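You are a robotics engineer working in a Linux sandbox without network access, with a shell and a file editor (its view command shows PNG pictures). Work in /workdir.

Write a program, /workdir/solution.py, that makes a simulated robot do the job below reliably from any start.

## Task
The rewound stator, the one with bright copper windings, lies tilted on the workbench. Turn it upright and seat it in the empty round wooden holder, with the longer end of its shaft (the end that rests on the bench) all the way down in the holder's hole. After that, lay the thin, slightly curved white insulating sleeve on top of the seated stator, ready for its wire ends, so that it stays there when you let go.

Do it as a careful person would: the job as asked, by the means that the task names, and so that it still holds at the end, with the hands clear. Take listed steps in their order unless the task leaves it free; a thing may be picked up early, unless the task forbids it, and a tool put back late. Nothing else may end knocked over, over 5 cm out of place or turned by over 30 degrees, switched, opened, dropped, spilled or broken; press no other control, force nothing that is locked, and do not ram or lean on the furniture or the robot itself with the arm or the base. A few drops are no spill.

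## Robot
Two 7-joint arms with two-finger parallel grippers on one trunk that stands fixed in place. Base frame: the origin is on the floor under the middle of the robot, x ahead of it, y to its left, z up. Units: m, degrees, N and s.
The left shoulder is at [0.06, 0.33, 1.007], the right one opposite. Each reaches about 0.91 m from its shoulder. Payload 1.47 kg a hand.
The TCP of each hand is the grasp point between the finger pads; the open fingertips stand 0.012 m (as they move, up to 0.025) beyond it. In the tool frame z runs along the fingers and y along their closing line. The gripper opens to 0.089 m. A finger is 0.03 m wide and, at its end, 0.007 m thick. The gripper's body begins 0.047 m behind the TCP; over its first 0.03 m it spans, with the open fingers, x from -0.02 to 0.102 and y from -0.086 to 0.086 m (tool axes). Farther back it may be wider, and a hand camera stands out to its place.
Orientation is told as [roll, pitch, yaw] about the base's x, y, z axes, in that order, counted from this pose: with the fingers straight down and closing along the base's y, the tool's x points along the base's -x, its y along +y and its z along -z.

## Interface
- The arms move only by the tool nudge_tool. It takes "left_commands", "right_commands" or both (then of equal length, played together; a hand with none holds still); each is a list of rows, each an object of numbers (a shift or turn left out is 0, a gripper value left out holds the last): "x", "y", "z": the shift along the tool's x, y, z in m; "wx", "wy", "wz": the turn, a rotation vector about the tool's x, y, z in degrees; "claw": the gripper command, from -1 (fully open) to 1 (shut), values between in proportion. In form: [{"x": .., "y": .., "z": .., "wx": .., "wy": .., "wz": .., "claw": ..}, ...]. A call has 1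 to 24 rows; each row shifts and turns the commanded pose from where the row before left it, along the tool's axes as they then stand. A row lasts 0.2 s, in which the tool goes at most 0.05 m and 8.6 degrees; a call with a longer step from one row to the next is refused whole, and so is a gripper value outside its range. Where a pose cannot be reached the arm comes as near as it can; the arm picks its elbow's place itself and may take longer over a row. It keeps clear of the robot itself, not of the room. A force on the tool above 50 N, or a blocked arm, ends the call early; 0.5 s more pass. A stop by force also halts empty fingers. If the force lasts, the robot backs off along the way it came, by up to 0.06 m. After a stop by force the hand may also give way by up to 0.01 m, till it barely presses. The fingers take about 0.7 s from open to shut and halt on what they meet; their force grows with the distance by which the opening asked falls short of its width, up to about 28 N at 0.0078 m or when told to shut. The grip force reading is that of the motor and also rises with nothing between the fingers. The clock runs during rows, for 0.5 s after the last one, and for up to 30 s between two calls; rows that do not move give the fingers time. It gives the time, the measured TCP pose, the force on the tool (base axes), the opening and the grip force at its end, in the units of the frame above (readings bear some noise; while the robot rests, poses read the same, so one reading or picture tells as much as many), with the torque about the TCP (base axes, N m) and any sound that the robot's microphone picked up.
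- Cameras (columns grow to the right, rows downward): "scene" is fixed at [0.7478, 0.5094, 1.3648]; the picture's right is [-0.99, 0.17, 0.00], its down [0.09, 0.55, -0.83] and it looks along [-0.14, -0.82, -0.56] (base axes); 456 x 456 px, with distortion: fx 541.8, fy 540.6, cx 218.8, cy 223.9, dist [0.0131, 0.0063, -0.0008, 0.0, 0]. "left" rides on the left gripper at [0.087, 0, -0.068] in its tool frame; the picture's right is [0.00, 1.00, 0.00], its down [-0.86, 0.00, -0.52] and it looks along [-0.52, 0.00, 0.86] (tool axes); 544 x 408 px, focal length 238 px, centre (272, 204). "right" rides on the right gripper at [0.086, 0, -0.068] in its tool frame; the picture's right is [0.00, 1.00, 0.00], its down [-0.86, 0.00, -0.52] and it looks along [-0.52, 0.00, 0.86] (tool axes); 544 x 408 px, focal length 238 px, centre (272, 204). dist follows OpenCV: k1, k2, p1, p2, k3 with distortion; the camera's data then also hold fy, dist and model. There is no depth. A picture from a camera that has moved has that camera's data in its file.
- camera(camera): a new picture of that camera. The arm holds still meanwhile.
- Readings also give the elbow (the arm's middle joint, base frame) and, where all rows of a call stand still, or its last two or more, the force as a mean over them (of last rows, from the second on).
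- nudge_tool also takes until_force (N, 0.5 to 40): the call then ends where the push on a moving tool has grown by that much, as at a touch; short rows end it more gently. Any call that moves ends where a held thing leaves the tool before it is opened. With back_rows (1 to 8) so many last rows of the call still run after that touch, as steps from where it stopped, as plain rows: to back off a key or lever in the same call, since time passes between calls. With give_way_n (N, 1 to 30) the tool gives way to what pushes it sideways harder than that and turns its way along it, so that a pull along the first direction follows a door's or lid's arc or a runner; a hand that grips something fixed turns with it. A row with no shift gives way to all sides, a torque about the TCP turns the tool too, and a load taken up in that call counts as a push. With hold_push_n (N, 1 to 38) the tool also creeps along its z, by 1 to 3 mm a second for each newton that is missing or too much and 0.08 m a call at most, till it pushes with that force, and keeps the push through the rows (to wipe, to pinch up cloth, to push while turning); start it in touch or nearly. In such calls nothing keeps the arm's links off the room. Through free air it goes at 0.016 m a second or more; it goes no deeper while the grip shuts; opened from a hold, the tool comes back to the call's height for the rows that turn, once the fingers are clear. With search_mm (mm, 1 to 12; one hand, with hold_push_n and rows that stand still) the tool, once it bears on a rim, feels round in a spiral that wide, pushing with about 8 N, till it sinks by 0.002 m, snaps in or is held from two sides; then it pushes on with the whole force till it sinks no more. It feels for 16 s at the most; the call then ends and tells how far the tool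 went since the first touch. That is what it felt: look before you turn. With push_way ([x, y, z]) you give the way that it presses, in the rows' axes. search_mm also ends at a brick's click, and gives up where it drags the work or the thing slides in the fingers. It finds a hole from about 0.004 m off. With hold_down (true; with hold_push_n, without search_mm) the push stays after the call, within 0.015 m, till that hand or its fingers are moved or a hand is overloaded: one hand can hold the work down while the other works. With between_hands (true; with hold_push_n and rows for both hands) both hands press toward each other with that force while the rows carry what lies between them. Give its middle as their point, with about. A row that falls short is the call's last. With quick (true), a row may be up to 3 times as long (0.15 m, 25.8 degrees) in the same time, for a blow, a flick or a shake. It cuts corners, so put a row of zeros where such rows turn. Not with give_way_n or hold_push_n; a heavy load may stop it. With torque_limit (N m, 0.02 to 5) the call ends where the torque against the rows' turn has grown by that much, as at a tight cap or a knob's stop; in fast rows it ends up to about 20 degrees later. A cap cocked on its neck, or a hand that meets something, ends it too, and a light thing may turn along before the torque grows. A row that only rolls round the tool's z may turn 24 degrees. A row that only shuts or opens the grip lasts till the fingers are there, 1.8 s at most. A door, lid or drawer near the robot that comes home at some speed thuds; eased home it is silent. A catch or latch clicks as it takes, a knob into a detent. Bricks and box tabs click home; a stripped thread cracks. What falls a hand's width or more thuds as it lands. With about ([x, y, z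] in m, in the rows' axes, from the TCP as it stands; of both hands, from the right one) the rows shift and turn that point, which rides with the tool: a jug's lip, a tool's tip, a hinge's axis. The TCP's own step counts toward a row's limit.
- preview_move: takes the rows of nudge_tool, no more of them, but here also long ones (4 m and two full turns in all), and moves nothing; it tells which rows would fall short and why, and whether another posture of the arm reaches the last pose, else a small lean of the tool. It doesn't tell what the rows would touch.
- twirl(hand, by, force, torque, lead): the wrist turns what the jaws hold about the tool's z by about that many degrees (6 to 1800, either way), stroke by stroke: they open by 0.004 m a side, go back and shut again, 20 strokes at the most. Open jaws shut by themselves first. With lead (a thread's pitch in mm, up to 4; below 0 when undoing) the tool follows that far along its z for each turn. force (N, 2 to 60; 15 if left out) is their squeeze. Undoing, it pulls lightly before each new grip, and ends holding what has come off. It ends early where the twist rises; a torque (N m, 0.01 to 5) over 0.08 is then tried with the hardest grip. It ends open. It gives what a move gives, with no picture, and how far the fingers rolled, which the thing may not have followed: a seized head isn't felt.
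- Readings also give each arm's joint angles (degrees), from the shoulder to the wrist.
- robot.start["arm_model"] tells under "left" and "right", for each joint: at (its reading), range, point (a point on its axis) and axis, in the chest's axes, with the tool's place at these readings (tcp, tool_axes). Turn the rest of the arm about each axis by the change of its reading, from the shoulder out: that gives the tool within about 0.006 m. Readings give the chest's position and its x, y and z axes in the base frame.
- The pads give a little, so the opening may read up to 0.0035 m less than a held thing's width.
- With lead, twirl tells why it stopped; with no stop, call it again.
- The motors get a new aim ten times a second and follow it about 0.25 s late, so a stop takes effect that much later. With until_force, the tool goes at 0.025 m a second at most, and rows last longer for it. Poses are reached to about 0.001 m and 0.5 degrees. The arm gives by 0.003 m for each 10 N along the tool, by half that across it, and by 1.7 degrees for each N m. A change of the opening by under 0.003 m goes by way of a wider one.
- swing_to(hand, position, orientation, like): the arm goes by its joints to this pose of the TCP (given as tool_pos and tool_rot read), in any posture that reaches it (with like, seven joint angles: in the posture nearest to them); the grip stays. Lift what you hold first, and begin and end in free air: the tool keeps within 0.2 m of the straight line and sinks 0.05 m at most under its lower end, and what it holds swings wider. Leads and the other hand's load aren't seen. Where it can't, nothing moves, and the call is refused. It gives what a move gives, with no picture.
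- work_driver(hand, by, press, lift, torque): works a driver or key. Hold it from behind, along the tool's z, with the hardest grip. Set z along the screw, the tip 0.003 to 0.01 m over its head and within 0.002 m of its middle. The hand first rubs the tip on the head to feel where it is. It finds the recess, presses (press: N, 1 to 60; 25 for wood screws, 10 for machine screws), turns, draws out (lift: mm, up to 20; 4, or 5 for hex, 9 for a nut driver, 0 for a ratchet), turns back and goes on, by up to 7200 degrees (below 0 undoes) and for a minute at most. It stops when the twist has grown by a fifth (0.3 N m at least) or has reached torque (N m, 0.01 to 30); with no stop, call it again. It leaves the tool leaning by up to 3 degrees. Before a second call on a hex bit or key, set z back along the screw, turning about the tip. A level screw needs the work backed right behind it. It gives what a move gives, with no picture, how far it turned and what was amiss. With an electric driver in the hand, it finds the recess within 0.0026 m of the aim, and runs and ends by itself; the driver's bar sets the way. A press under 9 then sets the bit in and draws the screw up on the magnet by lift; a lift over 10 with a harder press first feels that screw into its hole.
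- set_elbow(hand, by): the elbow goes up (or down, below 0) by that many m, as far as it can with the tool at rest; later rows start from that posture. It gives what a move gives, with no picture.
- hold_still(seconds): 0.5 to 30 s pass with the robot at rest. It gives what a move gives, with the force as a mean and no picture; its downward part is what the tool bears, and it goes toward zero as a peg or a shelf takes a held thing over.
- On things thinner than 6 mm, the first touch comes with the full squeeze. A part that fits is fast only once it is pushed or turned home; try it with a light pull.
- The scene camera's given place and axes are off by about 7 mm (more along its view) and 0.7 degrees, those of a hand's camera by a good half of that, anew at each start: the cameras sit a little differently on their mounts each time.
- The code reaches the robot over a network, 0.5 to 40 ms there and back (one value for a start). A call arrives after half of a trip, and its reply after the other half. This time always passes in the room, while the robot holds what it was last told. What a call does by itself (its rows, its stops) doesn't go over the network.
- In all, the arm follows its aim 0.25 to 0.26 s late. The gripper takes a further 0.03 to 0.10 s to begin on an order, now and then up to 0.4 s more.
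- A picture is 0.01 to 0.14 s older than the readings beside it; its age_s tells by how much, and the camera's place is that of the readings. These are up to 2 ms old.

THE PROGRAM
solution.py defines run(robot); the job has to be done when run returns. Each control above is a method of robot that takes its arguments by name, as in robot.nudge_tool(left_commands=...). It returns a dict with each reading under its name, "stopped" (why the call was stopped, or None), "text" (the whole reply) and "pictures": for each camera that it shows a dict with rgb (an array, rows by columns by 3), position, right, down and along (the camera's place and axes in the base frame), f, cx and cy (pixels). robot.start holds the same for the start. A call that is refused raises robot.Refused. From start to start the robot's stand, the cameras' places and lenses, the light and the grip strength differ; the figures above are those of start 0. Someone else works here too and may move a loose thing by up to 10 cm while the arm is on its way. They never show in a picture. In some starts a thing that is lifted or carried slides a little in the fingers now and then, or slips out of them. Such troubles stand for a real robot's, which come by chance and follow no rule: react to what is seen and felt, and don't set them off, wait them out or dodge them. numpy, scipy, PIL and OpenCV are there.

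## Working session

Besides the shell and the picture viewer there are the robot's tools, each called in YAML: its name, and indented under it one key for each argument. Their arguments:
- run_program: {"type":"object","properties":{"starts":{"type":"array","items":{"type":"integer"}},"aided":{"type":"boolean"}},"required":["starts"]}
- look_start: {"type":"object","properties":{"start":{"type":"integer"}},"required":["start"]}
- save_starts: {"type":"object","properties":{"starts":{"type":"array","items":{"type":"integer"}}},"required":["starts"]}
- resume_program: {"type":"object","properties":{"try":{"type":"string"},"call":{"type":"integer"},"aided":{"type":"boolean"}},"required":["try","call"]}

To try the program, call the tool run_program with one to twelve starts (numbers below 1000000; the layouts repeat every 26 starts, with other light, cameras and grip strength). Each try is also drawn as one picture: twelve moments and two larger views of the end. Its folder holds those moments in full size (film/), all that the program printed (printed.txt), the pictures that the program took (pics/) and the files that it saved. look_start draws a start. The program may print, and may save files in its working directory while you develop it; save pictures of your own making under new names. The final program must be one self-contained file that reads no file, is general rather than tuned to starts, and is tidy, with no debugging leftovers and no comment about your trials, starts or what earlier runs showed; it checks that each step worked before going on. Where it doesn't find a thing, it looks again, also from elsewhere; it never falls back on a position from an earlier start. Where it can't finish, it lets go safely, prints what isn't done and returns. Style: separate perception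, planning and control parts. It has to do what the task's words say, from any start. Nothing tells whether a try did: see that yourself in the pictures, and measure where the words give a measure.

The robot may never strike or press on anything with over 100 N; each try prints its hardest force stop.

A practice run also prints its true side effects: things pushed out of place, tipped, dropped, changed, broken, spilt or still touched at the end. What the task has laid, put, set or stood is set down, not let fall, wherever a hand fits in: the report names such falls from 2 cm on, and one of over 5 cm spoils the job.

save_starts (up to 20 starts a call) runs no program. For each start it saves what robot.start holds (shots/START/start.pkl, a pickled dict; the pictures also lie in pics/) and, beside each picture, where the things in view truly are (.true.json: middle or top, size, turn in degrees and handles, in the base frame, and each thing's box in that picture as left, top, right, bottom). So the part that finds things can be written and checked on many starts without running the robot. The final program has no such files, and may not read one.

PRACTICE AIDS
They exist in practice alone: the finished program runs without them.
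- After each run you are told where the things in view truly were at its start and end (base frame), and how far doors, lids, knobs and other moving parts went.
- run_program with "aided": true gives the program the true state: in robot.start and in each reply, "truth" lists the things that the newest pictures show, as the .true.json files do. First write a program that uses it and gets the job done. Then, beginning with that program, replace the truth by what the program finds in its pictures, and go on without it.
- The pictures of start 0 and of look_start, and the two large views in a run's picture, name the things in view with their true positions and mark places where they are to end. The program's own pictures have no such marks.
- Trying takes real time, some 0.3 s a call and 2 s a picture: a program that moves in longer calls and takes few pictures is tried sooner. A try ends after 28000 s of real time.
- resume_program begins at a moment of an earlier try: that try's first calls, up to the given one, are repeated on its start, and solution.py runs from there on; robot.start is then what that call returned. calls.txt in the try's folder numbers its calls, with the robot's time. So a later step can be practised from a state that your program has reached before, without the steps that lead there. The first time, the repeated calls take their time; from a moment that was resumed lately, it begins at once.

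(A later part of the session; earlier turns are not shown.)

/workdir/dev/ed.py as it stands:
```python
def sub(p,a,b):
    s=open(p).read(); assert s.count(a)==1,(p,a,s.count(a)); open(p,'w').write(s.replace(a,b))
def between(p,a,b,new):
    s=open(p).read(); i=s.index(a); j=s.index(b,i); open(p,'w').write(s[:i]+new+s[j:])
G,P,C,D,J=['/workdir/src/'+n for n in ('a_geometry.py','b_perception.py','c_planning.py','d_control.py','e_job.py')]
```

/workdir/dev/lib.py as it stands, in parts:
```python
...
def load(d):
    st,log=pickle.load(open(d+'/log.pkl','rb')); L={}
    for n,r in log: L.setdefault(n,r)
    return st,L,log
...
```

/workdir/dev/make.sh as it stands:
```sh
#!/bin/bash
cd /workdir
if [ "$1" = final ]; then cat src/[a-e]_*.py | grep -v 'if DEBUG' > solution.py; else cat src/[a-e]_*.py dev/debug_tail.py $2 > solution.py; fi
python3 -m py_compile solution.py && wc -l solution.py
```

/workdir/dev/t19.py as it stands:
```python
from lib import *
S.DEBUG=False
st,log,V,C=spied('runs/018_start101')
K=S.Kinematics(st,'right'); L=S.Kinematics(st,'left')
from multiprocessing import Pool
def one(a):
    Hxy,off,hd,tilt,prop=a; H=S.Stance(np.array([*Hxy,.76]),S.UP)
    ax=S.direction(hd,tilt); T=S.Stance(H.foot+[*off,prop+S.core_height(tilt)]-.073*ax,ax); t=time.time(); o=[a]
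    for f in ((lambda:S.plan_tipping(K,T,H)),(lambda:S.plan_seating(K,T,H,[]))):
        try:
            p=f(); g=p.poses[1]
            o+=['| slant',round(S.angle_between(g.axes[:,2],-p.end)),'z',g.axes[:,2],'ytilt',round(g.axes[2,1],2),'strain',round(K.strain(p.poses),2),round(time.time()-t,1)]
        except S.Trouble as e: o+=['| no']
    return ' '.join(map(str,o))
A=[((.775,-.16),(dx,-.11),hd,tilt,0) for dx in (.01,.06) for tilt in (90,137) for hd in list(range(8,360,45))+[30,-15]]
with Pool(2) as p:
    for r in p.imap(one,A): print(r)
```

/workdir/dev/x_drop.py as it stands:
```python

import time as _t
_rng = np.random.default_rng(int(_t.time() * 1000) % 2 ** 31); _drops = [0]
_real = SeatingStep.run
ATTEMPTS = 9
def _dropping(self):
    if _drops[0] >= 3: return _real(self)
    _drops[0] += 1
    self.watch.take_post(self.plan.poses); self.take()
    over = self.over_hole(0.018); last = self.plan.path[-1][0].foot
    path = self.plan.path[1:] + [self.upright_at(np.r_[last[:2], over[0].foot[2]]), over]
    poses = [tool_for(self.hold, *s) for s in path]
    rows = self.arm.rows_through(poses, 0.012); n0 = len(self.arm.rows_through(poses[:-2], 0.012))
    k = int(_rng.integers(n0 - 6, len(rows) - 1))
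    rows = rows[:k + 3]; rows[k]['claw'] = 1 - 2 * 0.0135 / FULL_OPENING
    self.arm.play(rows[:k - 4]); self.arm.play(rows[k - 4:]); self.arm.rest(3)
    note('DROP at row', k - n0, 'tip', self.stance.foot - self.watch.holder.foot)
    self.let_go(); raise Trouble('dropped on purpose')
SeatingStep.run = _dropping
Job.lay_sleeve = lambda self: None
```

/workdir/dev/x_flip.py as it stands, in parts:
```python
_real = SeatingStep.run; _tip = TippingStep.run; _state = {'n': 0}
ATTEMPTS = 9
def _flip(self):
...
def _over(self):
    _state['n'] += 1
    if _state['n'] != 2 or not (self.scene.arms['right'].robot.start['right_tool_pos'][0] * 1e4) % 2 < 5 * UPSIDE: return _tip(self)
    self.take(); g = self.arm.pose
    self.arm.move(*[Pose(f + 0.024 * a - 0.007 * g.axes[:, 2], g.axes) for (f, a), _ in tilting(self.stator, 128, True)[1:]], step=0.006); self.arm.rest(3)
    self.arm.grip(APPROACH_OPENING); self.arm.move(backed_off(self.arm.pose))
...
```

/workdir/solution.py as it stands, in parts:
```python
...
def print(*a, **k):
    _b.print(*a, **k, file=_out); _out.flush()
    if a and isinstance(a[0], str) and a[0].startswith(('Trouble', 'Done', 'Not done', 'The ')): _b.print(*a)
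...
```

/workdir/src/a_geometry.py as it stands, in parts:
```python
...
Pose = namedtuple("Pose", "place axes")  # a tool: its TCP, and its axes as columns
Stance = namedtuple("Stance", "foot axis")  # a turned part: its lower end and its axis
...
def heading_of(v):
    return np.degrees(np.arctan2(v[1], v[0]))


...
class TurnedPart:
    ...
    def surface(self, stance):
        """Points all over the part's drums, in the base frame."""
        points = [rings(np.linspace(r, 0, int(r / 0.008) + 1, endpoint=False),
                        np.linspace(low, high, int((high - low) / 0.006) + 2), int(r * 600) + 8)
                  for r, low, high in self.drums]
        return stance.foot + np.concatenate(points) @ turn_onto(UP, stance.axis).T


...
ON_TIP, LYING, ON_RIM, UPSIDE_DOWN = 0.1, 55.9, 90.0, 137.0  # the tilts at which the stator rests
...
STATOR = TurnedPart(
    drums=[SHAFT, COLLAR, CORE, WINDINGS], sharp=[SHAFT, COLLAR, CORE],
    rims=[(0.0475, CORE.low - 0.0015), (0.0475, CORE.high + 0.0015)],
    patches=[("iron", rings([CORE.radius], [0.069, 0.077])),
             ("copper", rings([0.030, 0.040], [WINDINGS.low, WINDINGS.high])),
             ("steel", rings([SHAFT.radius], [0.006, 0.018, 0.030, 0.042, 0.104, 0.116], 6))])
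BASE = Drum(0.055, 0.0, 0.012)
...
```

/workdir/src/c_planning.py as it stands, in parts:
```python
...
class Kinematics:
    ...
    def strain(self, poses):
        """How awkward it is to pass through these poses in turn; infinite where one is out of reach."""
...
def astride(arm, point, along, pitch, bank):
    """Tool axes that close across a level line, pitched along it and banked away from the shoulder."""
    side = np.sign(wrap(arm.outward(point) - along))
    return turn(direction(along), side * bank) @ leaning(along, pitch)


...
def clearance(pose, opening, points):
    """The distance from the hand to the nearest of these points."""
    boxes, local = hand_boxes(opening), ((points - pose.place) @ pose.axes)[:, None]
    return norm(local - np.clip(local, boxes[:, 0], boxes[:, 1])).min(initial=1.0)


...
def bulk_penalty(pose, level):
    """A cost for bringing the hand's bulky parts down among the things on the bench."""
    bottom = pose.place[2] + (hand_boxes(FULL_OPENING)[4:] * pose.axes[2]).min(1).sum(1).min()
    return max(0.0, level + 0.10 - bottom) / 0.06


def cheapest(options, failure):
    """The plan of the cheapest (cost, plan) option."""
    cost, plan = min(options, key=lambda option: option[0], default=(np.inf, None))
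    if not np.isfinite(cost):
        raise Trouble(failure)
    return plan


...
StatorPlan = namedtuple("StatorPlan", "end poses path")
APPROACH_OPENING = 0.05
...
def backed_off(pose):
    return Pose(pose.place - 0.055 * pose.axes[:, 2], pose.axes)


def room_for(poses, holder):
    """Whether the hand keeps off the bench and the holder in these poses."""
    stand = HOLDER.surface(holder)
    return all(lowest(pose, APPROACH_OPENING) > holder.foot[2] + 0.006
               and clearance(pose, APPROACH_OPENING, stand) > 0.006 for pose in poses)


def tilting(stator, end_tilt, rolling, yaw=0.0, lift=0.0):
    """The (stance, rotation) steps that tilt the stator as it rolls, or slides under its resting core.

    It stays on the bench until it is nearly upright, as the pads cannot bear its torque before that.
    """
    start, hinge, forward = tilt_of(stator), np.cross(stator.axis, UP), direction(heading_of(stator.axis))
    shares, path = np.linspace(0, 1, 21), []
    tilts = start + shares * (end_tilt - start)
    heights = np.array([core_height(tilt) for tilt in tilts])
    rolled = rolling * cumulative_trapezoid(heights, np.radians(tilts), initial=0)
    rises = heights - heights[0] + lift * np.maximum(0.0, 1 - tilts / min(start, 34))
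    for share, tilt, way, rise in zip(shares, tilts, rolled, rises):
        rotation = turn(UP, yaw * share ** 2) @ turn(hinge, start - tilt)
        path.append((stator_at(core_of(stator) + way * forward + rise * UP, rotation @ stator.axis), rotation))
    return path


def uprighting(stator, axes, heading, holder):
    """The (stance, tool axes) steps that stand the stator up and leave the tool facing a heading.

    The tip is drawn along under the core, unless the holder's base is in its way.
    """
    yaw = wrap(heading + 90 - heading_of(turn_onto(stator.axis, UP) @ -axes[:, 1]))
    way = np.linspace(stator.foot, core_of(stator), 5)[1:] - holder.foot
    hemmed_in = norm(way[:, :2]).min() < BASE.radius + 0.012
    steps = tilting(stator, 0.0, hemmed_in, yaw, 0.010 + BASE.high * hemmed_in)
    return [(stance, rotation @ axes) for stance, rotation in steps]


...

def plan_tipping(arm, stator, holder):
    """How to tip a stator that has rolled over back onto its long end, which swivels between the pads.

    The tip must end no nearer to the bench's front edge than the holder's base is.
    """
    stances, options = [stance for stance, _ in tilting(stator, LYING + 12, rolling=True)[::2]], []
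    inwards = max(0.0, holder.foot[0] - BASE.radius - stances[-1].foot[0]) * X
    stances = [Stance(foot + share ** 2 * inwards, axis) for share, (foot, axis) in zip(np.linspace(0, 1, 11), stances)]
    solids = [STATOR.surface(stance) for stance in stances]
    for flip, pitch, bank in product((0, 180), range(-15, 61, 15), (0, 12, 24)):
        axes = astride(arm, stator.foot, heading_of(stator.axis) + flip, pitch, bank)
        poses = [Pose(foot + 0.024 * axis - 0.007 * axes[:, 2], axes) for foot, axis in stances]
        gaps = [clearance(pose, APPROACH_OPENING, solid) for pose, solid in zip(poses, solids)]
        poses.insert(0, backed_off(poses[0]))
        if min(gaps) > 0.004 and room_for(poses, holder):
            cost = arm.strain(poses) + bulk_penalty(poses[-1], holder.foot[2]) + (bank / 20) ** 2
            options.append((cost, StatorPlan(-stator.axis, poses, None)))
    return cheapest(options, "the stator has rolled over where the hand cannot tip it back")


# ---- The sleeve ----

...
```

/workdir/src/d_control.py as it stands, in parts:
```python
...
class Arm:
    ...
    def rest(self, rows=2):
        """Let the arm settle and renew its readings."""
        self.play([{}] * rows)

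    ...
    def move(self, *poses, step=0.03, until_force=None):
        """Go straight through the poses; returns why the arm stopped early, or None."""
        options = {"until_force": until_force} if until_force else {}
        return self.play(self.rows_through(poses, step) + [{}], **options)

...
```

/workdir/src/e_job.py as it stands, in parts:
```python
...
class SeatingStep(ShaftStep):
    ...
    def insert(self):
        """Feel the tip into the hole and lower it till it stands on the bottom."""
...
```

```bash
cd /workdir; python3 - <<'E'
import sys; sys.path.insert(0,'dev')
from ed import *
between(C,'def plan_tipping','# ---- The sleeve','''def plan_tipping(arm, stator, holder):
    """How to take a stator that has rolled over by its long end, and roll it back onto that end.

    The tip must end no nearer to the bench's front edge than the holder's base is.
    """
    steps, options = tilting(stator, ON_RIM - 18, rolling=True)[::2], []
    inwards = max(0.0, holder.foot[0] - BASE.radius - steps[-1][0].foot[0]) * X
    shifts = np.linspace(0, 1, len(steps))[:, None] ** 2 * inwards
    for flip, pitch, bank in product((0, 180), range(-14, 50, 7), (0, 12, 24)):
        axes = astride(arm, stator.foot, heading_of(stator.axis) + flip, pitch, bank)
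        grasp = Pose(stator.foot + 0.024 * stator.axis - 0.007 * axes[:, 2], axes)
        poses = [backed_off(grasp)] + [Pose(stance.foot + shift + rotation @ (grasp.place - stator.foot), rotation @ axes)
                                       for (stance, rotation), shift in zip(steps, shifts)]
        if clearance(grasp, APPROACH_OPENING, STATOR.surface(stator)) > 0.004 and room_for(poses, holder):
            cost = arm.strain(poses) + bulk_penalty(poses[-1], holder.foot[2]) + (bank / 20) ** 2
            options.append((cost, StatorPlan(-stator.axis, poses, None)))
    return cheapest(options, "the stator has rolled over where the hand cannot tip it back")


''')
F='dev/x_flip.py'
sub(F,"    self.arm.move(*[Pose(f + 0.024 * a - 0.007 * g.axes[:, 2], g.axes) for (f, a), _ in tilting(self.stator, 128, True)[1:]], step=0.006)","    self.arm.move(*[Pose(f + R @ (g.place - self.stator.foot), R @ g.axes) for (f, a), R in tilting(self.stator, 122, True)[1:]], step=0.006)")
E
OMP_NUM_THREADS=1 python3 dev/t19.py | grep -v 'no | no' | cut -c1-110; dev/make.sh x dev/x_flip.py
```

```text
((0.775, -0.16), (0.01, -0.11), 8, 90, 0) | slant 69 z [ 0.35  0.05 -0.93] ytilt -0.0 strain 0.11 1.8 | no
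((0.775, -0.16), (0.01, -0.11), 53, 90, 0) | slant 76 z [ 0.15  0.19 -0.97] ytilt -0.0 strain 0.65 2.0 | no
((0.775, -0.16), (0.01, -0.11), 98, 90, 0) | slant 104 z [ 0.23 -0.21 -0.95] ytilt -0.21 strain 0.86 1.6 | sla
((0.775, -0.16), (0.01, -0.11), 143, 90, 0) | no | slant 72 z [ 0.44  0.07 -0.89] ytilt 0.34 strain 1.4 2.3
((0.775, -0.16), (0.01, -0.11), 188, 90, 0) | no | slant 72 z [ 0.35 -0.28 -0.89] ytilt -0.34 strain 2.95 2.0
((0.775, -0.16), (0.01, -0.11), 233, 90, 0) | no | slant 72 z [ 0.45  0.05 -0.89] ytilt -0.34 strain 1.06 1.5
((0.775, -0.16), (0.01, -0.11), 278, 90, 0) | no | slant 72 z [ 0.28  0.35 -0.89] ytilt -0.34 strain 0.67 1.7
((0.775, -0.16), (0.01, -0.11), 323, 90, 0) | slant 90 z [ 0.13  0.17 -0.98] ytilt -0.21 strain 0.51 1.0 | no
((0.775, -0.16), (0.01, -0.11), 30, 90, 0) | slant 76 z [ 0.21  0.12 -0.97] ytilt -0.0 strain 0.35 2.0 | no
((0.775, -0.16), (0.01, -0.11), -15, 90, 0) | slant 69 z [ 0.35 -0.09 -0.93] ytilt -0.0 strain 0.17 1.6 | no
((0.775, -0.16), (0.01, -0.11), 8, 137, 0) | slant 36 z [ 0.12  0.02 -0.99] ytilt -0.0 strain 0.52 1.7 | no
((0.775, -0.16), (0.01, -0.11), 53, 137, 0) | slant 51 z [ 0.09 -0.22 -0.97] ytilt 0.21 strain 0.94 1.7 | no
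((0.775, -0.16), (0.01, -0.11), 98, 137, 0) | slant 93 z [ 0.24 -0.73 -0.64] ytilt -0.21 strain 2.25 2.2 | no
((0.775, -0.16), (0.01, -0.11), 30, 137, 0) | slant 43 z [ 0.  0. -1.] ytilt 0.0 strain 0.98 1.6 | no
((0.775, -0.16), (0.01, -0.11), -15, 137, 0) | slant 38 z [ 0.17  0.17 -0.97] ytilt -0.21 strain 0.53 1.4 | no
((0.775, -0.16), (0.06, -0.11), 8, 90, 0) | slant 69 z [ 0.35  0.05 -0.93] ytilt -0.0 strain 0.17 1.3 | no
((0.775, -0.16), (0.06, -0.11), 53, 90, 0) | slant 69 z [ 0.22  0.29 -0.93] ytilt -0.0 strain 0.74 1.9 | no
((0.775, -0.16), (0.06, -0.11), 98, 90, 0) | no | slant 72 z [ 0.37 -0.26 -0.89] ytilt 0.34 strain 0.76 1.8
((0.775, -0.16), (0.06, -0.11), 143, 90, 0) | no | slant 72 z [ 0.61  0.3  -0.73] ytilt 0.64 strain 1.27 1.8
((0.775, -0.16), (0.06, -0.11), 233, 90, 0) | no | slant 72 z [ 0.67 -0.12 -0.73] ytilt -0.64 strain 0.95 2.1
((0.775, -0.16), (0.06, -0.11), 278, 90, 0) | no | slant 72 z [ 0.56  0.39 -0.73] ytilt -0.64 strain 0.5 1.3
((0.775, -0.16), (0.06, -0.11), 323, 90, 0) | slant 90 z [ 0.13  0.17 -0.98] ytilt -0.21 strain 0.75 0.8 | no
((0.775, -0.16), (0.06, -0.11), 30, 90, 0) | slant 69 z [ 0.31  0.18 -0.93] ytilt -0.0 strain 0.34 2.1 | no
((0.775, -0.16), (0.06, -0.11), -15, 90, 0) | slant 55 z [ 0.55 -0.15 -0.82] ytilt -0.0 strain 0.28 1.3 | no
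((0.775, -0.16), (0.06, -0.11), 8, 137, 0) | slant 29 z [ 0.24  0.03 -0.97] ytilt -0.0 strain 0.68 2.0 | no
((0.775, -0.16), (0.06, -0.11), 53, 137, 0) | slant 44 z [ 0.17 -0.13 -0.98] ytilt 0.21 strain 1.29 1.7 | no
((0.775, -0.16), (0.06, -0.11), 30, 137, 0) | slant 38 z [ 0.21 -0.12 -0.97] ytilt 0.21 strain 0.65 1.6 | no
((0.775, -0.16), (0.06, -0.11), -15, 137, 0) | slant 38 z [ 0.17  0.17 -0.97] ytilt -0.21 strain 0.63 1.3 | no
1654 solution.py
```

run_program:
  starts: [2]
  aided: true

```text
start 2: the program ran to its end; ended at 900 s after 477 calls; force stops 0; side effects: none; picture: runs/027_start2/film.png
truly, at the start (base frame, m): rewound stator middle [0.718, -0.234, 0.799], turned 98.0 degrees; right stator holder hole top [0.725, -0.11, 0.766], turned -90.0 degrees; curved glass sleeve middle [0.689, -0.001, 0.762]; paper press lever middle [0.756, 0.15, 0.813], turned to -0.0 degrees (shut 0.0, open 31.0); slot paper middle [0.712, 0.151, 0.76], turned -2.0 degrees; green screwdriver middle [0.739, -0.378, 0.768], turned 43.0 degrees; slot paper middle [0.741, 0.058, 0.76], turned -122.0 degrees; combination pliers middle [0.738, -0.425, 0.768], turned -98.0 degrees; wooden stator holder middle [0.725, -0.11, 0.785], turned -90.0 degrees; slot paper middle [0.772, 0.094, 0.76], turned -102.0 degrees; slot paper middle [0.776, 0.089, 0.761], turned -102.0 degrees; slot paper press middle [0.791, 0.157, 0.793], turned -90.0 degrees; taped mixer shell middle [0.73, 0.301, 0.805], turned -90.0 degrees; combination pliers handle middle [0.751, -0.451, 0.768], turned to -0.0 degrees (shut -1.0, open 28.0); steel screw middle [0.784, -0.026, 0.762], turned 154.0 degrees; small rubber foot middle [0.791, -0.021, 0.764], turned -90.0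 degrees
truly, at the end (base frame, m): rewound stator middle [0.718, -0.287, 0.809], turned 77.0 degrees; right stator holder hole top [0.725, -0.11, 0.766], turned -90.0 degrees; curved glass sleeve middle [0.689, -0.001, 0.762]; taped mixer shell middle [0.73, 0.301, 0.805], turned -90.0 degrees; green screwdriver middle [0.739, -0.378, 0.768], turned 43.0 degrees; combination pliers middle [0.738, -0.425, 0.768], turned -98.0 degrees; combination pliers handle middle [0.751, -0.451, 0.768], turned to -0.0 degrees (shut -1.0, open 28.0); paper press lever middle [0.756, 0.15, 0.813], turned to -0.0 degrees (shut 0.0, open 31.0); red screwdriver middle [0.822, -0.398, 0.773], turned 55.0 degrees; red wire stripper middle [0.759, 0.22, 0.765], turned -142.0 degrees; slot paper middle [0.712, 0.151, 0.76], turned -2.0 degrees
truly, parts that move: paper press lever turns from 0 (shut) to 31 (open) degrees: -0 at the start, -0 to -0 on the way, -0 at the end; combination pliers handle turns from -1 (shut) to 28 (open) degrees: -0 at the start, -0 to -0 on the way, -0 at the end; grey motor shaft turns from 0 (shut) to 360 (open) degrees: 0.1 at the start, 0.1 to 0.1 on the way, 0.1 at the end; red wire stripper handle turns from 10 (shut) to -14 (open) degrees: 0 at the start, 0 to 0 on the way, 0 at the end; fan stand spindle turns from 0 (shut) to 360 (open) degrees: -0 at the start, -0 to -0 on the way, -0 at the end; speed switch stem turns from 0 (shut) to 135 (open) degrees: 0 at the start, 0 to 0 on the way, 0 at the end
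Trouble: put on rim on purpose.
Trouble: the stator lies where the hand cannot take it.
Trouble: the stator lies where the hand cannot take it.
Trouble: the stator lies where the hand cannot take it.
Trouble: the stator lies where the hand cannot take it.
Trouble: the stator lies where the hand cannot take it.
Trouble: the stator is not where it was.
Trouble: the stator lies where the hand cannot take it.
Trouble: the stator lies where the hand cannot take it.
Not done: the stator is not seated, and the sleeve is not laid on it.
```

```bash
cd /workdir; sed -n 45,200p runs/027_start2/out.txt | sed -E 's/\[[-0-9, ]{20,}\] w/w/; s/fits .*way/way/' | grep -E 'way|still|Trouble|stopped|w 0.01|w 0.00|held' | cut -c1-300 | head -24
```

```text
Trouble: put on rim on purpose.
# 72 camera right way [(90, 75), (90, 83)] stator [708.4, -257.8, 809.2] -6.937 90.0475 TRUE [0.709, -0.257, 0.81] yaw 83.0 tilt 90 err [-0.6 -0.8 -0.8]
# 84 camera right still 0.66 1.8 # 85 173.2 nudge r 1 [658, -251, 870] w 0.0501 Fz -0.3 
# 88 178.4 nudge r 1 [670, -253, 816] w 0.011 Fz 0.4 
# 89 182.9 nudge r 21 [704, -258, 837] w 0.011 Fz -3.4  right hand out of reach, approached as far as the arm can: row 20 (row 20: the arm is stretched; short by 0.00
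# 90 184.1 nudge r 3 [704, -258, 837] w 0.011 Fz -2.3 
# 105 camera right way [(137, 96), (49, 75)] # 106 217.4 nudge r 2 [671, -265, 950] w 0.0889 Fz 0.5 
# 117 camera right way [(137, 94), (59, 69)] stator [753.4, -270.0, 809.9] -6.9979 137.0 TRUE [0.754, -0.269, 0.809] yaw 63.0 tilt 137 err [-0.6 -1.   0.9]
Trouble: the stator lies where the hand cannot take it.
# 135 camera right way [(48, 74), (138, 92)] stator [753.3, -270.1, 809.5] -7.1679 137.5736 TRUE [0.754, -0.269, 0.809] yaw 63.0 tilt 137 err [-0.7 -1.1  0.5]
# 147 camera right still 0.75 0.7 # 148 298.5 nudge r 1 [727, -266, 898] w 0.0496 Fz -0.3 
# 151 303.4 nudge r 1 [728, -266, 844] w 0.0116 Fz 1.8 
# 152 308.4 nudge r 21 [686, -257, 798] w 0.0 Fz 0.1 stopped in row 21 (right hand): the held thing left the tool; the comm
# 167 camera right way [(137, 96), (43, 77)] stator [751.0, -271.6, 809.8] -6.4201 137.0 TRUE [0.752, -0.271, 0.809] yaw 64.0 tilt 137 err [-1.  -0.6  0.8]
Trouble: the stator lies where the hand cannot take it.
# 183 swing_to REFUSED it found no way there; nothing moved
# 194 camera right way [(137, 96), (43, 78)] stator [751.1, -271.4, 809.7] -6.2031 137.0 TRUE [0.752, -0.271, 0.809] yaw 64.0 tilt 137 err [-0.9 -0.4  0.7]
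# 206 camera right still 0.76 0.8 # 207 401.1 nudge r 1 [727, -268, 898] w 0.0502 Fz -0.2 
# 210 406.0 nudge r 1 [726, -268, 844] w 0.0115 Fz 1.1 
# 211 410.7 nudge r 20 [683, -259, 799] w 0.0 Fz 0.9 stopped in row 20 (right hand): the held thing left the tool; the comm
# 226 camera right way [(137, 98), (46, 77)] stator [735.6, -271.9, 809.7] -6.9785 137.0 TRUE [0.736, -0.271, 0.809] yaw 64.0 tilt 137 err [-0.4 -0.9  0.7]
Trouble: the stator lies where the hand cannot take it.
```

```bash
cd /workdir; sed -n '145,153p' runs/027_start2/calls.txt | cut -c1-200; python3 - <<'E'
import pickle,numpy as np
st,log=pickle.load(open('/workdir/runs/027_start2/log.pkl','rb'))
for i in (150,151): print(log[i][0],log[i][2]['right_tool_pos'],log[i][2]['right_tool_rot'],log[i][2]['text'][-500:] if i==151 else '')
rows=log[151][1]['right_commands']; pickle.dump(rows,open('/workdir/dev/rows.pkl','wb'))
open('/workdir/dev/x_exp.py','w').write('''
ROWS=%r
def run(robot):
    for i in range(0,len(ROWS),2):
        r=robot.nudge_tool(right_commands=ROWS[i:i+2])
        print(i,r['right_tool_pos'],r['right_tool_rot'],r['right_contact_force'],r['right_torque'],r['right_grip_width'],r['stopped'])
        if i%%4==0:
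            c=robot.camera(camera='scene')
            print('    ',[(t['centre'],t.get('tilt')) for t in c['truth'] if t['name']=='rewound stator'])
'''%rows)
E
cp dev/x_exp.py solution.py
```

```text
145 294.2 s swing_to
146 297.0 s nudge_tool
147 297.0 s camera
148 298.5 s nudge_tool
149 301.4 s nudge_tool
150 302.3 s nudge_tool
151 303.4 s nudge_tool
152 308.4 s nudge_tool
153 309.5 s nudge_tool
nudge_tool [0.7285, -0.2663, 0.8435] [0.0, -0.3, 172.9] 
nudge_tool [0.6865, -0.2573, 0.7981] [0.3, 66.3, 173.0] 73.0]
right_contact_force: [-0.4, -0.5, 0.1]
right_torque: [0.01, -0.01, 0.01]
right_grip_width: 0.0
right_grip_force: 21.6
right_joint angles: [48.1, 58.4, -38.0, 124.3, 16.5, -49.3, 32.1]
right_elbow: [0.2659, -0.151, 1.1216]
right joints allow a turn about the tool's z of: [280.0, -310.0]
chest position: [-0.0001, 0.0, 1.0071]
chest axes: [[1.0, 0.0, 0.0], [0.0, 1.0, 0.0], [0.0, 0.0, 1.0]]
stopped in row 21 (right hand): the held thing left the tool; the commanded pose is now the measured one
```

resume_program:
  try: "027_start2"
  call: 151
  aided: true

```text
start 2: the program ran to its end; ended at 313 s after 17 calls; force stops 0; side effects: stator is still touched; stator does not stay where it was left; picture: runs/028_start2/film.png
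truly, at the start (base frame, m): rewound stator middle [0.718, -0.234, 0.799], turned 98.0 degrees; right stator holder hole top [0.725, -0.11, 0.766], turned -90.0 degrees; curved glass sleeve middle [0.689, -0.001, 0.762]; paper press lever middle [0.756, 0.15, 0.813], turned to -0.0 degrees (shut 0.0, open 31.0); slot paper middle [0.712, 0.151, 0.76], turned -2.0 degrees; green screwdriver middle [0.739, -0.378, 0.768], turned 43.0 degrees; slot paper middle [0.741, 0.058, 0.76], turned -122.0 degrees; combination pliers middle [0.738, -0.425, 0.768], turned -98.0 degrees; wooden stator holder middle [0.725, -0.11, 0.785], turned -90.0 degrees; slot paper middle [0.772, 0.094, 0.76], turned -102.0 degrees; slot paper middle [0.776, 0.089, 0.761], turned -102.0 degrees; slot paper press middle [0.791, 0.157, 0.793], turned -90.0 degrees; taped mixer shell middle [0.73, 0.301, 0.805], turned -90.0 degrees; combination pliers handle middle [0.751, -0.451, 0.768], turned to -0.0 degrees (shut -1.0, open 28.0); steel screw middle [0.784, -0.026, 0.762], turned 154.0 degrees; small rubber foot middle [0.791, -0.021, 0.764], turned -90.0 degrees
truly, at the end (base frame, m): rewound stator middle [0.729, -0.264, 0.813], turned 76.0 degrees; right stator holder hole top [0.725, -0.11, 0.766], turned -90.0 degrees; curved glass sleeve middle [0.689, -0.001, 0.762]; green screwdriver middle [0.739, -0.378, 0.768], turned 43.0 degrees; wooden stator holder middle [0.725, -0.11, 0.785], turned -90.0 degrees; black test probe middle [0.821, -0.332, 0.764], turned 137.0 degrees; white two-pin plug middle [0.845, -0.317, 0.768], turned -160.0 degrees; combination pliers middle [0.738, -0.425, 0.768], turned -98.0 degrees; small fan stand middle [0.877, -0.229, 0.8], turned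 -90.0 degrees; fan stand spindle middle [0.877, -0.229, 0.844], turned to -0.0 degrees (shut 0.0, open 360.0); speed switch stem middle [0.879, -0.288, 0.781], turned to 0.0 degrees (shut 0.0, open 135.0); red screwdriver middle [0.822, -0.398, 0.773], turned 55.0 degrees; combination pliers handle middle [0.751, -0.451, 0.768], turned to -0.0 degrees (shut -1.0, open 28.0); rotary speed switch middle [0.898, -0.322, 0.781], turned 34.0 degrees; blue mixer knob middle [0.829, -0.102, 0.77], turned -2.0 degrees; nylon coupling block middle [0.882, -0.152, 0.763], turned -145.0 degrees
truly, parts that move: paper press lever turns from 0 (shut) to 31 (open) degrees: -0 at the start, -0 to -0 on the way, -0 at the end; combination pliers handle turns from -1 (shut) to 28 (open) degrees: -0 at the start, -0 to -0 on the way, -0 at the end; grey motor shaft turns from 0 (shut) to 360 (open) degrees: 0.1 at the start, 0.1 to 0.1 on the way, 0.1 at the end; red wire stripper handle turns from 10 (shut) to -14 (open) degrees: 0 at the start, 0 to 0 on the way, 0 at the end; fan stand spindle turns from 0 (shut) to 360 (open) degrees: -0 at the start, -0 to -0 on the way, -0 at the end; speed switch stem turns from 0 (shut) to 135 (open) degrees: 0 at the start, 0 to 0 on the way, 0 at the end
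0 [0.72, -0.2674, 0.8413] [-0.3, 6.7, 172.9] [1.0, 0.5, 0.4] [0.07, 0.09, 0.01] 0.0116 None
     [([0.752, -0.271, 0.81], 133)]
2 [0.7118, -0.2658, 0.8391] [-0.4, 13.0, 172.7] [1.3, 0.2, -0.6] [0.11, 0.18, 0.03] 0.0116 None
4 [0.7044, -0.2646, 0.8366] [-0.4, 19.7, 172.5] [2.0, -0.4, -0.1] [0.02, 0.14, -0.05] 0.0116 None
     [([0.741, -0.269, 0.811], 129)]
6 [0.6984, -0.2627, 0.8336] [-0.3, 26.5, 172.4] [2.5, 0.0, 0.6] [0.08, 0.03, 0.05] 0.0116 None
8 [0.6938, -0.2617, 0.8307] [-0.4, 33.2, 172.4] [2.5, 0.9, 2.4] [0.02, -0.07, 0.03] 0.0116 None
     [([0.734, -0.267, 0.812], 123)]
10 [0.6901, -0.2605, 0.8273] [-0.1, 40.0, 172.5] [1.3, 0.0, 7.0] [-0.02, -0.1, 0.03] 0.0116 None
12 [0.6888, -0.2602, 0.824] [-0.6, 46.8, 172.1] [0.0, 0.2, 10.5] [-0.05, -0.19, -0.01] 0.0114 None
     [([0.731, -0.266, 0.812], 119)]
14 [0.6877, -0.26, 0.8201] [-0.7, 54.2, 172.2] [-1.5, 0.6, 13.3] [-0.06, -0.33, 0.04] 0.0114 None
16 [0.6864, -0.2595, 0.8163] [-1.0, 60.9, 171.7] [-5.0, -0.8, 18.4] [-0.05, -0.31, -0.05] 0.0114 None
     [([0.729, -0.265, 0.813], 117)]
18 [0.6859, -0.259, 0.8118] [-1.0, 67.3, 171.9] [-9.4, 1.2, 21.9] [-0.05, -0.34, -0.01] 0.011 None
20 [0.6859, -0.259, 0.8118] [-1.0, 67.4, 171.9] [-8.8, 0.6, 20.3] [-0.05, -0.38, 0.0] 0.011 None
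     [([0.729, -0.264, 0.813], 111)]
```

```bash
cd /workdir; python3 - <<'E'
import sys; sys.path.insert(0,'dev')
from ed import *
between(C,'def plan_tipping','        if clearance(grasp, APPROACH_OPENING, STATOR','''def plan_tipping(arm, stator, holder):
    """How to take a stator that has rolled over by its long end, and roll it back onto that end.

    Then it is pushed on until its tip is no nearer to the bench's front edge than the holder's base.
    """
    steps, options = tilting(stator, ON_RIM - 18, rolling=True)[::2], []
    (foot, axis), rotation = steps[-1]
    steps.append((Stance(foot + max(0.0, holder.foot[0] - BASE.radius - foot[0]) * X, axis), rotation))
    for flip, pitch, bank in product((0, 180), range(-14, 50, 7), (0, 12, 24)):
        axes = astride(arm, stator.foot, heading_of(stator.axis) + flip, pitch, bank)
        grasp = Pose(stator.foot + 0.024 * stator.axis - 0.007 * axes[:, 2], axes)
        poses = [backed_off(grasp)] + [Pose(stance.foot + rotation @ (grasp.place - stator.foot), rotation @ axes)
                                       for stance, rotation in steps]
''')
sub('dev/x_flip.py','ATTEMPTS = 9','ATTEMPTS = 5')
E
dev/make.sh x dev/x_flip.py
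```

```text
1654 solution.py
```

run_program:
  starts: [2]
  aided: true

```text
start 2: the program ran to its end; ended at 577 s after 299 calls; force stops 0; side effects: none; picture: runs/029_start2/film.png
truly, at the start (base frame, m): rewound stator middle [0.718, -0.234, 0.799], turned 98.0 degrees; right stator holder hole top [0.725, -0.11, 0.766], turned -90.0 degrees; curved glass sleeve middle [0.689, -0.001, 0.762]; paper press lever middle [0.756, 0.15, 0.813], turned to -0.0 degrees (shut 0.0, open 31.0); slot paper middle [0.712, 0.151, 0.76], turned -2.0 degrees; green screwdriver middle [0.739, -0.378, 0.768], turned 43.0 degrees; slot paper middle [0.741, 0.058, 0.76], turned -122.0 degrees; combination pliers middle [0.738, -0.425, 0.768], turned -98.0 degrees; wooden stator holder middle [0.725, -0.11, 0.785], turned -90.0 degrees; slot paper middle [0.772, 0.094, 0.76], turned -102.0 degrees; slot paper middle [0.776, 0.089, 0.761], turned -102.0 degrees; slot paper press middle [0.791, 0.157, 0.793], turned -90.0 degrees; taped mixer shell middle [0.73, 0.301, 0.805], turned -90.0 degrees; combination pliers handle middle [0.751, -0.451, 0.768], turned to -0.0 degrees (shut -1.0, open 28.0); steel screw middle [0.784, -0.026, 0.762], turned 154.0 degrees; small rubber foot middle [0.791, -0.021, 0.764], turned -90.0 degrees
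truly, at the end (base frame, m): rewound stator middle [0.705, -0.265, 0.799], turned 93.0 degrees; right stator holder hole top [0.725, -0.11, 0.766], turned -90.0 degrees; curved glass sleeve middle [0.689, -0.001, 0.762]; taped mixer shell middle [0.73, 0.301, 0.805], turned -90.0 degrees; green screwdriver middle [0.739, -0.378, 0.768], turned 43.0 degrees; combination pliers middle [0.738, -0.425, 0.768], turned -98.0 degrees; combination pliers handle middle [0.751, -0.451, 0.768], turned to -0.0 degrees (shut -1.0, open 28.0); paper press lever middle [0.756, 0.15, 0.813], turned to -0.0 degrees (shut 0.0, open 31.0); red screwdriver middle [0.822, -0.398, 0.773], turned 55.0 degrees; red wire stripper middle [0.759, 0.22, 0.765], turned -142.0 degrees; slot paper middle [0.712, 0.151, 0.76], turned -2.0 degrees
truly, parts that move: paper press lever turns from 0 (shut) to 31 (open) degrees: -0 at the start, -0 to -0 on the way, -0 at the end; combination pliers handle turns from -1 (shut) to 28 (open) degrees: -0 at the start, -0 to -0 on the way, -0 at the end; grey motor shaft turns from 0 (shut) to 360 (open) degrees: 0.1 at the start, 0.1 to 0.1 on the way, 0.1 at the end; red wire stripper handle turns from 10 (shut) to -14 (open) degrees: 0 at the start, 0 to 0 on the way, 0 at the end; fan stand spindle turns from 0 (shut) to 360 (open) degrees: -0 at the start, -0 to -0 on the way, -0 at the end; speed switch stem turns from 0 (shut) to 135 (open) degrees: 0 at the start, 0 to 0 on the way, 0 at the end
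Trouble: put on rim on purpose.
Trouble: the stator lies where the hand cannot take it.
Trouble: the stator lies where the hand cannot take it.
Trouble: the stator lies where the hand cannot take it.
Trouble: the stator slipped out of the fingers.
Not done: the stator is not seated, and the sleeve is not laid on it.
```

```bash
cd /workdir; sed -n 45,200p runs/029_start2/out.txt | sed -E 's/\[[-0-9, ]{20,}\] w/w/; s/fits .*way/way/' | grep -E 'way|still|Trouble|stopped|w 0.01|w 0.00|held' | cut -c1-300 | head -24
```

```text
Trouble: put on rim on purpose.
# 72 camera right way [(90, 91), (90, 69)] stator [709.7, -260.7, 809.1] -6.2313 90.0 TRUE [0.71, -0.26, 0.81] yaw 84.0 tilt 90 err [-0.3 -0.7 -0.9]
# 84 camera right still 0.61 0.4 # 85 175.2 nudge r 1 [658, -256, 870] w 0.0499 Fz 0.3 
# 88 180.4 nudge r 1 [672, -256, 816] w 0.0116 Fz 0.0 
# 89 184.9 nudge r 21 [705, -260, 837] w 0.0111 Fz -2.2  right hand out of reach, approached as far as the arm can: row 20 (row 20: the arm is stretched; short by 0.00
# 90 186.1 nudge r 3 [705, -260, 837] w 0.0111 Fz -2.9 
# 105 camera right way [(137, 83), (51, 72)] # 106 219.0 nudge r 2 [672, -266, 950] w 0.0886 Fz 0.3 
# 117 camera right way [(137, 93), (56, 67)] stator [760.9, -268.1, 809.8] -6.537 137.0 TRUE [0.762, -0.268, 0.809] yaw 64.0 tilt 137 err [-1.1 -0.1  0.8]
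Trouble: the stator lies where the hand cannot take it.
# 135 camera right way [(137, 94), (59, 69)] stator [760.8, -268.0, 810.0] -6.3535 137.0 TRUE [0.762, -0.268, 0.809] yaw 64.0 tilt 137 err [-1.2  0.   1. ]
# 147 camera right still 0.77 0.4 # 148 298.6 nudge r 1 [734, -264, 899] w 0.05 Fz -0.2 
# 151 303.5 nudge r 1 [736, -264, 844] w 0.0116 Fz 0.5 
# 152 309.2 nudge r 24 [680, -255, 800] w 0.0 Fz -0.5 stopped in row 24 (right hand): the held thing left the tool; the comm
# 167 camera right way [(56, 76), (138, 92)] stator [745.2, -269.7, 809.6] -4.7697 137.6004 TRUE [0.746, -0.269, 0.809] yaw 66.0 tilt 137 err [-0.8 -0.7  0.6]
Trouble: the stator lies where the hand cannot take it.
# 193 camera right way [(137, 96), (46, 77)] stator [745.4, -269.5, 809.5] -4.5464 137.0 TRUE [0.746, -0.269, 0.809] yaw 66.0 tilt 137 err [-0.6 -0.5  0.5]
# 205 camera right still 0.73 0.8 # 206 402.0 nudge r 1 [721, -267, 899] w 0.0499 Fz -0.4 
# 210 408.1 nudge r 1 [721, -267, 844] w 0.0115 Fz 2.4 
# 211 413.5 nudge r 24 [666, -262, 804] w 0.0115 Fz 8.2 
# 212 414.9 nudge r 4 [684, -261, 804] w 0.0115 Fz 8.5 
# 227 camera right way [(90, 75), (88, 85)] stator [726.1, -265.7, 810.0] -4.7563 87.9497 TRUE [0.727, -0.265, 0.81] yaw 85.0 tilt 90 err [-0.9 -0.7 -0. ]
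Trouble: the stator lies where the hand cannot take it.
```

```bash
cd /workdir; python3 - <<'E'
import sys; sys.path.insert(0,'dev')
from ed import *
sub(C,'''    Then it is pushed on until its tip is no nearer to the bench's front edge than the holder's base.
''','''    It is pulled farther than it would roll, so that it cannot wedge where it slides. Then it is
    pushed on until its tip is no nearer to the bench's front edge than the holder's base is.
''')
sub(C,"ON_RIM - 18, rolling=True","ON_RIM - 20, rolling=1.4")
sub(C,'''    """The (stance, rotation) steps that tilt the stator as it rolls, or slides under its resting core.
''','''    """The (stance, rotation) steps that tilt the stator: rolling is 1 as it rolls, 0 with its core at rest.
''')
sub(C,"tilting(stator, 0.0, hemmed_in, yaw,","tilting(stator, 0.0, float(hemmed_in), yaw,")
sub('dev/x_flip.py','ATTEMPTS = 5','ATTEMPTS = 6')
E
dev/make.sh x dev/x_flip.py
```

```text
1655 solution.py
```

run_program:
  starts: [2]
  aided: true

```text
start 2: the program ran to its end; ended at 491 s after 232 calls; force stops 0; side effects: none; picture: runs/030_start2/film.png
truly, at the start (base frame, m): rewound stator middle [0.718, -0.234, 0.799], turned 98.0 degrees; right stator holder hole top [0.725, -0.11, 0.766], turned -90.0 degrees; curved glass sleeve middle [0.689, -0.001, 0.762]; paper press lever middle [0.756, 0.15, 0.813], turned to -0.0 degrees (shut 0.0, open 31.0); slot paper middle [0.712, 0.151, 0.76], turned -2.0 degrees; green screwdriver middle [0.739, -0.378, 0.768], turned 43.0 degrees; slot paper middle [0.741, 0.058, 0.76], turned -122.0 degrees; combination pliers middle [0.738, -0.425, 0.768], turned -98.0 degrees; wooden stator holder middle [0.725, -0.11, 0.785], turned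 -90.0 degrees; slot paper middle [0.772, 0.094, 0.76], turned -102.0 degrees; slot paper middle [0.776, 0.089, 0.761], turned -102.0 degrees; slot paper press middle [0.791, 0.157, 0.793], turned -90.0 degrees; taped mixer shell middle [0.73, 0.301, 0.805], turned -90.0 degrees; combination pliers handle middle [0.751, -0.451, 0.768], turned to -0.0 degrees (shut -1.0, open 28.0); steel screw middle [0.784, -0.026, 0.762], turned 154.0 degrees; small rubber foot middle [0.791, -0.021, 0.764], turned -90.0 degrees
truly, at the end (base frame, m): rewound stator middle [0.726, -0.11, 0.827], turned 116.0 degrees; right stator holder hole top [0.725, -0.11, 0.766], turned -90.0 degrees; curved glass sleeve middle [0.689, -0.001, 0.762]; taped mixer shell middle [0.73, 0.301, 0.805], turned -90.0 degrees; green screwdriver middle [0.739, -0.378, 0.768], turned 43.0 degrees; combination pliers middle [0.738, -0.425, 0.768], turned -98.0 degrees; combination pliers handle middle [0.751, -0.451, 0.768], turned to -0.0 degrees (shut -1.0, open 28.0); paper press lever middle [0.756, 0.15, 0.813], turned to -0.0 degrees (shut 0.0, open 31.0); red wire stripper middle [0.759, 0.22, 0.765], turned -142.0 degrees; red screwdriver middle [0.822, -0.398, 0.773], turned 55.0 degrees; slot paper middle [0.712, 0.151, 0.76], turned -2.0 degrees
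truly, parts that move: paper press lever turns from 0 (shut) to 31 (open) degrees: -0 at the start, -0 to -0 on the way, -0 at the end; combination pliers handle turns from -1 (shut) to 28 (open) degrees: -0 at the start, -0 to -0 on the way, -0 at the end; red wire stripper handle turns from 10 (shut) to -14 (open) degrees: 0 at the start, 0 to 0 on the way, 0 at the end; grey motor shaft turns from 0 (shut) to 360 (open) degrees: 0.1 at the start, 0.1 to 0.1 on the way, 0.1 at the end; fan stand spindle turns from 0 (shut) to 360 (open) degrees: -0 at the start, -0 to -0 on the way, -0 at the end; speed switch stem turns from 0 (shut) to 135 (open) degrees: 0 at the start, 0 to 0 on the way, 0 at the end
Trouble: put on rim on purpose.
Trouble: the stator lies where the hand cannot take it.
Done: the stator is seated and the sleeve lies on top of it.
```

```bash
cd /workdir; sed -n 45,200p runs/030_start2/out.txt | sed -E 's/\[[-0-9, ]{20,}\] w/w/; s/fits .*way/way/' | grep -E 'way|still|Trouble|stopped|w 0.01|w 0.00|held' | cut -c1-300 | head -24
```

```text
Trouble: put on rim on purpose.
# 72 camera right way [(90, 87), (90, 72)] stator [708.8, -258.4, 809.3] -5.9178 90.181 TRUE [0.709, -0.258, 0.81] yaw 84.0 tilt 90 err [-0.2 -0.4 -0.7]
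# 84 camera right still 0.66 2.1 # 85 204.2 nudge r 1 [658, -254, 870] w 0.05 Fz 0.1 
# 88 209.4 nudge r 1 [670, -254, 816] w 0.011 Fz 0.4 
# 89 213.9 nudge r 21 [703, -259, 837] w 0.011 Fz -4.6  right hand out of reach, approached as far as the arm can: row 20 (row 20: the arm is stretched; short by 0.00
# 90 215.1 nudge r 3 [703, -259, 837] w 0.011 Fz -3.3 
# 105 camera right way [(137, 84), (53, 73)] # 106 248.8 nudge r 2 [671, -264, 949] w 0.0888 Fz 0.4 
# 117 camera right way [(137, 95), (59, 69)] stator [753.6, -268.8, 809.9] -5.2639 137.0 TRUE [0.754, -0.268, 0.809] yaw 65.0 tilt 137 err [-0.4 -0.8  0.9]
Trouble: the stator lies where the hand cannot take it.
# 135 camera right way [(56, 76), (138, 91)] stator [753.9, -268.8, 809.5] -5.4389 137.6667 TRUE [0.754, -0.268, 0.809] yaw 65.0 tilt 137 err [-0.1 -0.8  0.5]
# 147 camera right still 0.76 0.8 # 148 332.5 nudge r 1 [728, -265, 898] w 0.0495 Fz 0.3 
# 151 337.4 nudge r 1 [729, -266, 844] w 0.0115 Fz 1.7 
# 152 343.3 nudge r 24 [647, -257, 795] w 0.0115 Fz 0.3 
# 153 345.7 nudge r 8 [686, -257, 795] w 0.0115 Fz 0.3 
# 168 camera right way [(56, 86), (122, 67)] # 169 381.3 nudge r 3 [710, -273, 950] w 0.0888 Fz -0.3 
# 180 camera right way [(56, 83), (123, 66)] stator [718.9, -249.0, 800.0] 5.675 55.9 TRUE [0.718, -0.249, 0.799] yaw 96.0 tilt 56 err [0.9 0.  1. ]
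# 189 camera right still 0.72 1.2 # 190 429.9 nudge r 1 [749, -246, 892] w 0.05 Fz 0.0 
# 192 434.1 nudge r 1 [765, -244, 839] w 0.0118 Fz 0.7 
# 193 438.8 nudge r 21 [723, -250, 892] w 0.0118 Fz -7.6 
# 194 439.6 nudge r 1 [723, -251, 891] w 0.0118 Fz -8.8 
held 0.54 0.4 hold [-114.3, -0.0, 40.2] [963.5, -0.0, -267.8] tip [0.4, -139.0, 10.1] axis [36.9, 22.4, 999.1]
# 196 445.0 nudge r 18 [719, -115, 950] w 0.0118 Fz -8.4 
# 197 445.7 nudge r 1 [719, -114, 950] w 0.0118 Fz -8.1 
held 0.54 0.39 hold [-115.0, -0.0, 39.2] [964.4, -0.0, -264.6] tip [-0.5, -0.7, 68.9] axis [4.0, 2.0, 1000.0]
```

```bash
cd /workdir; sed -i 's/_rng.integers(n0 - 6, len(rows) - 1)/_rng.integers(n0 - 3, len(rows) - 1)/; s/if _drops\[0\] >= 3/if _drops[0] >= 2/' dev/x_drop.py; dev/make.sh x dev/x_drop.py
```

```text
1645 solution.py
```

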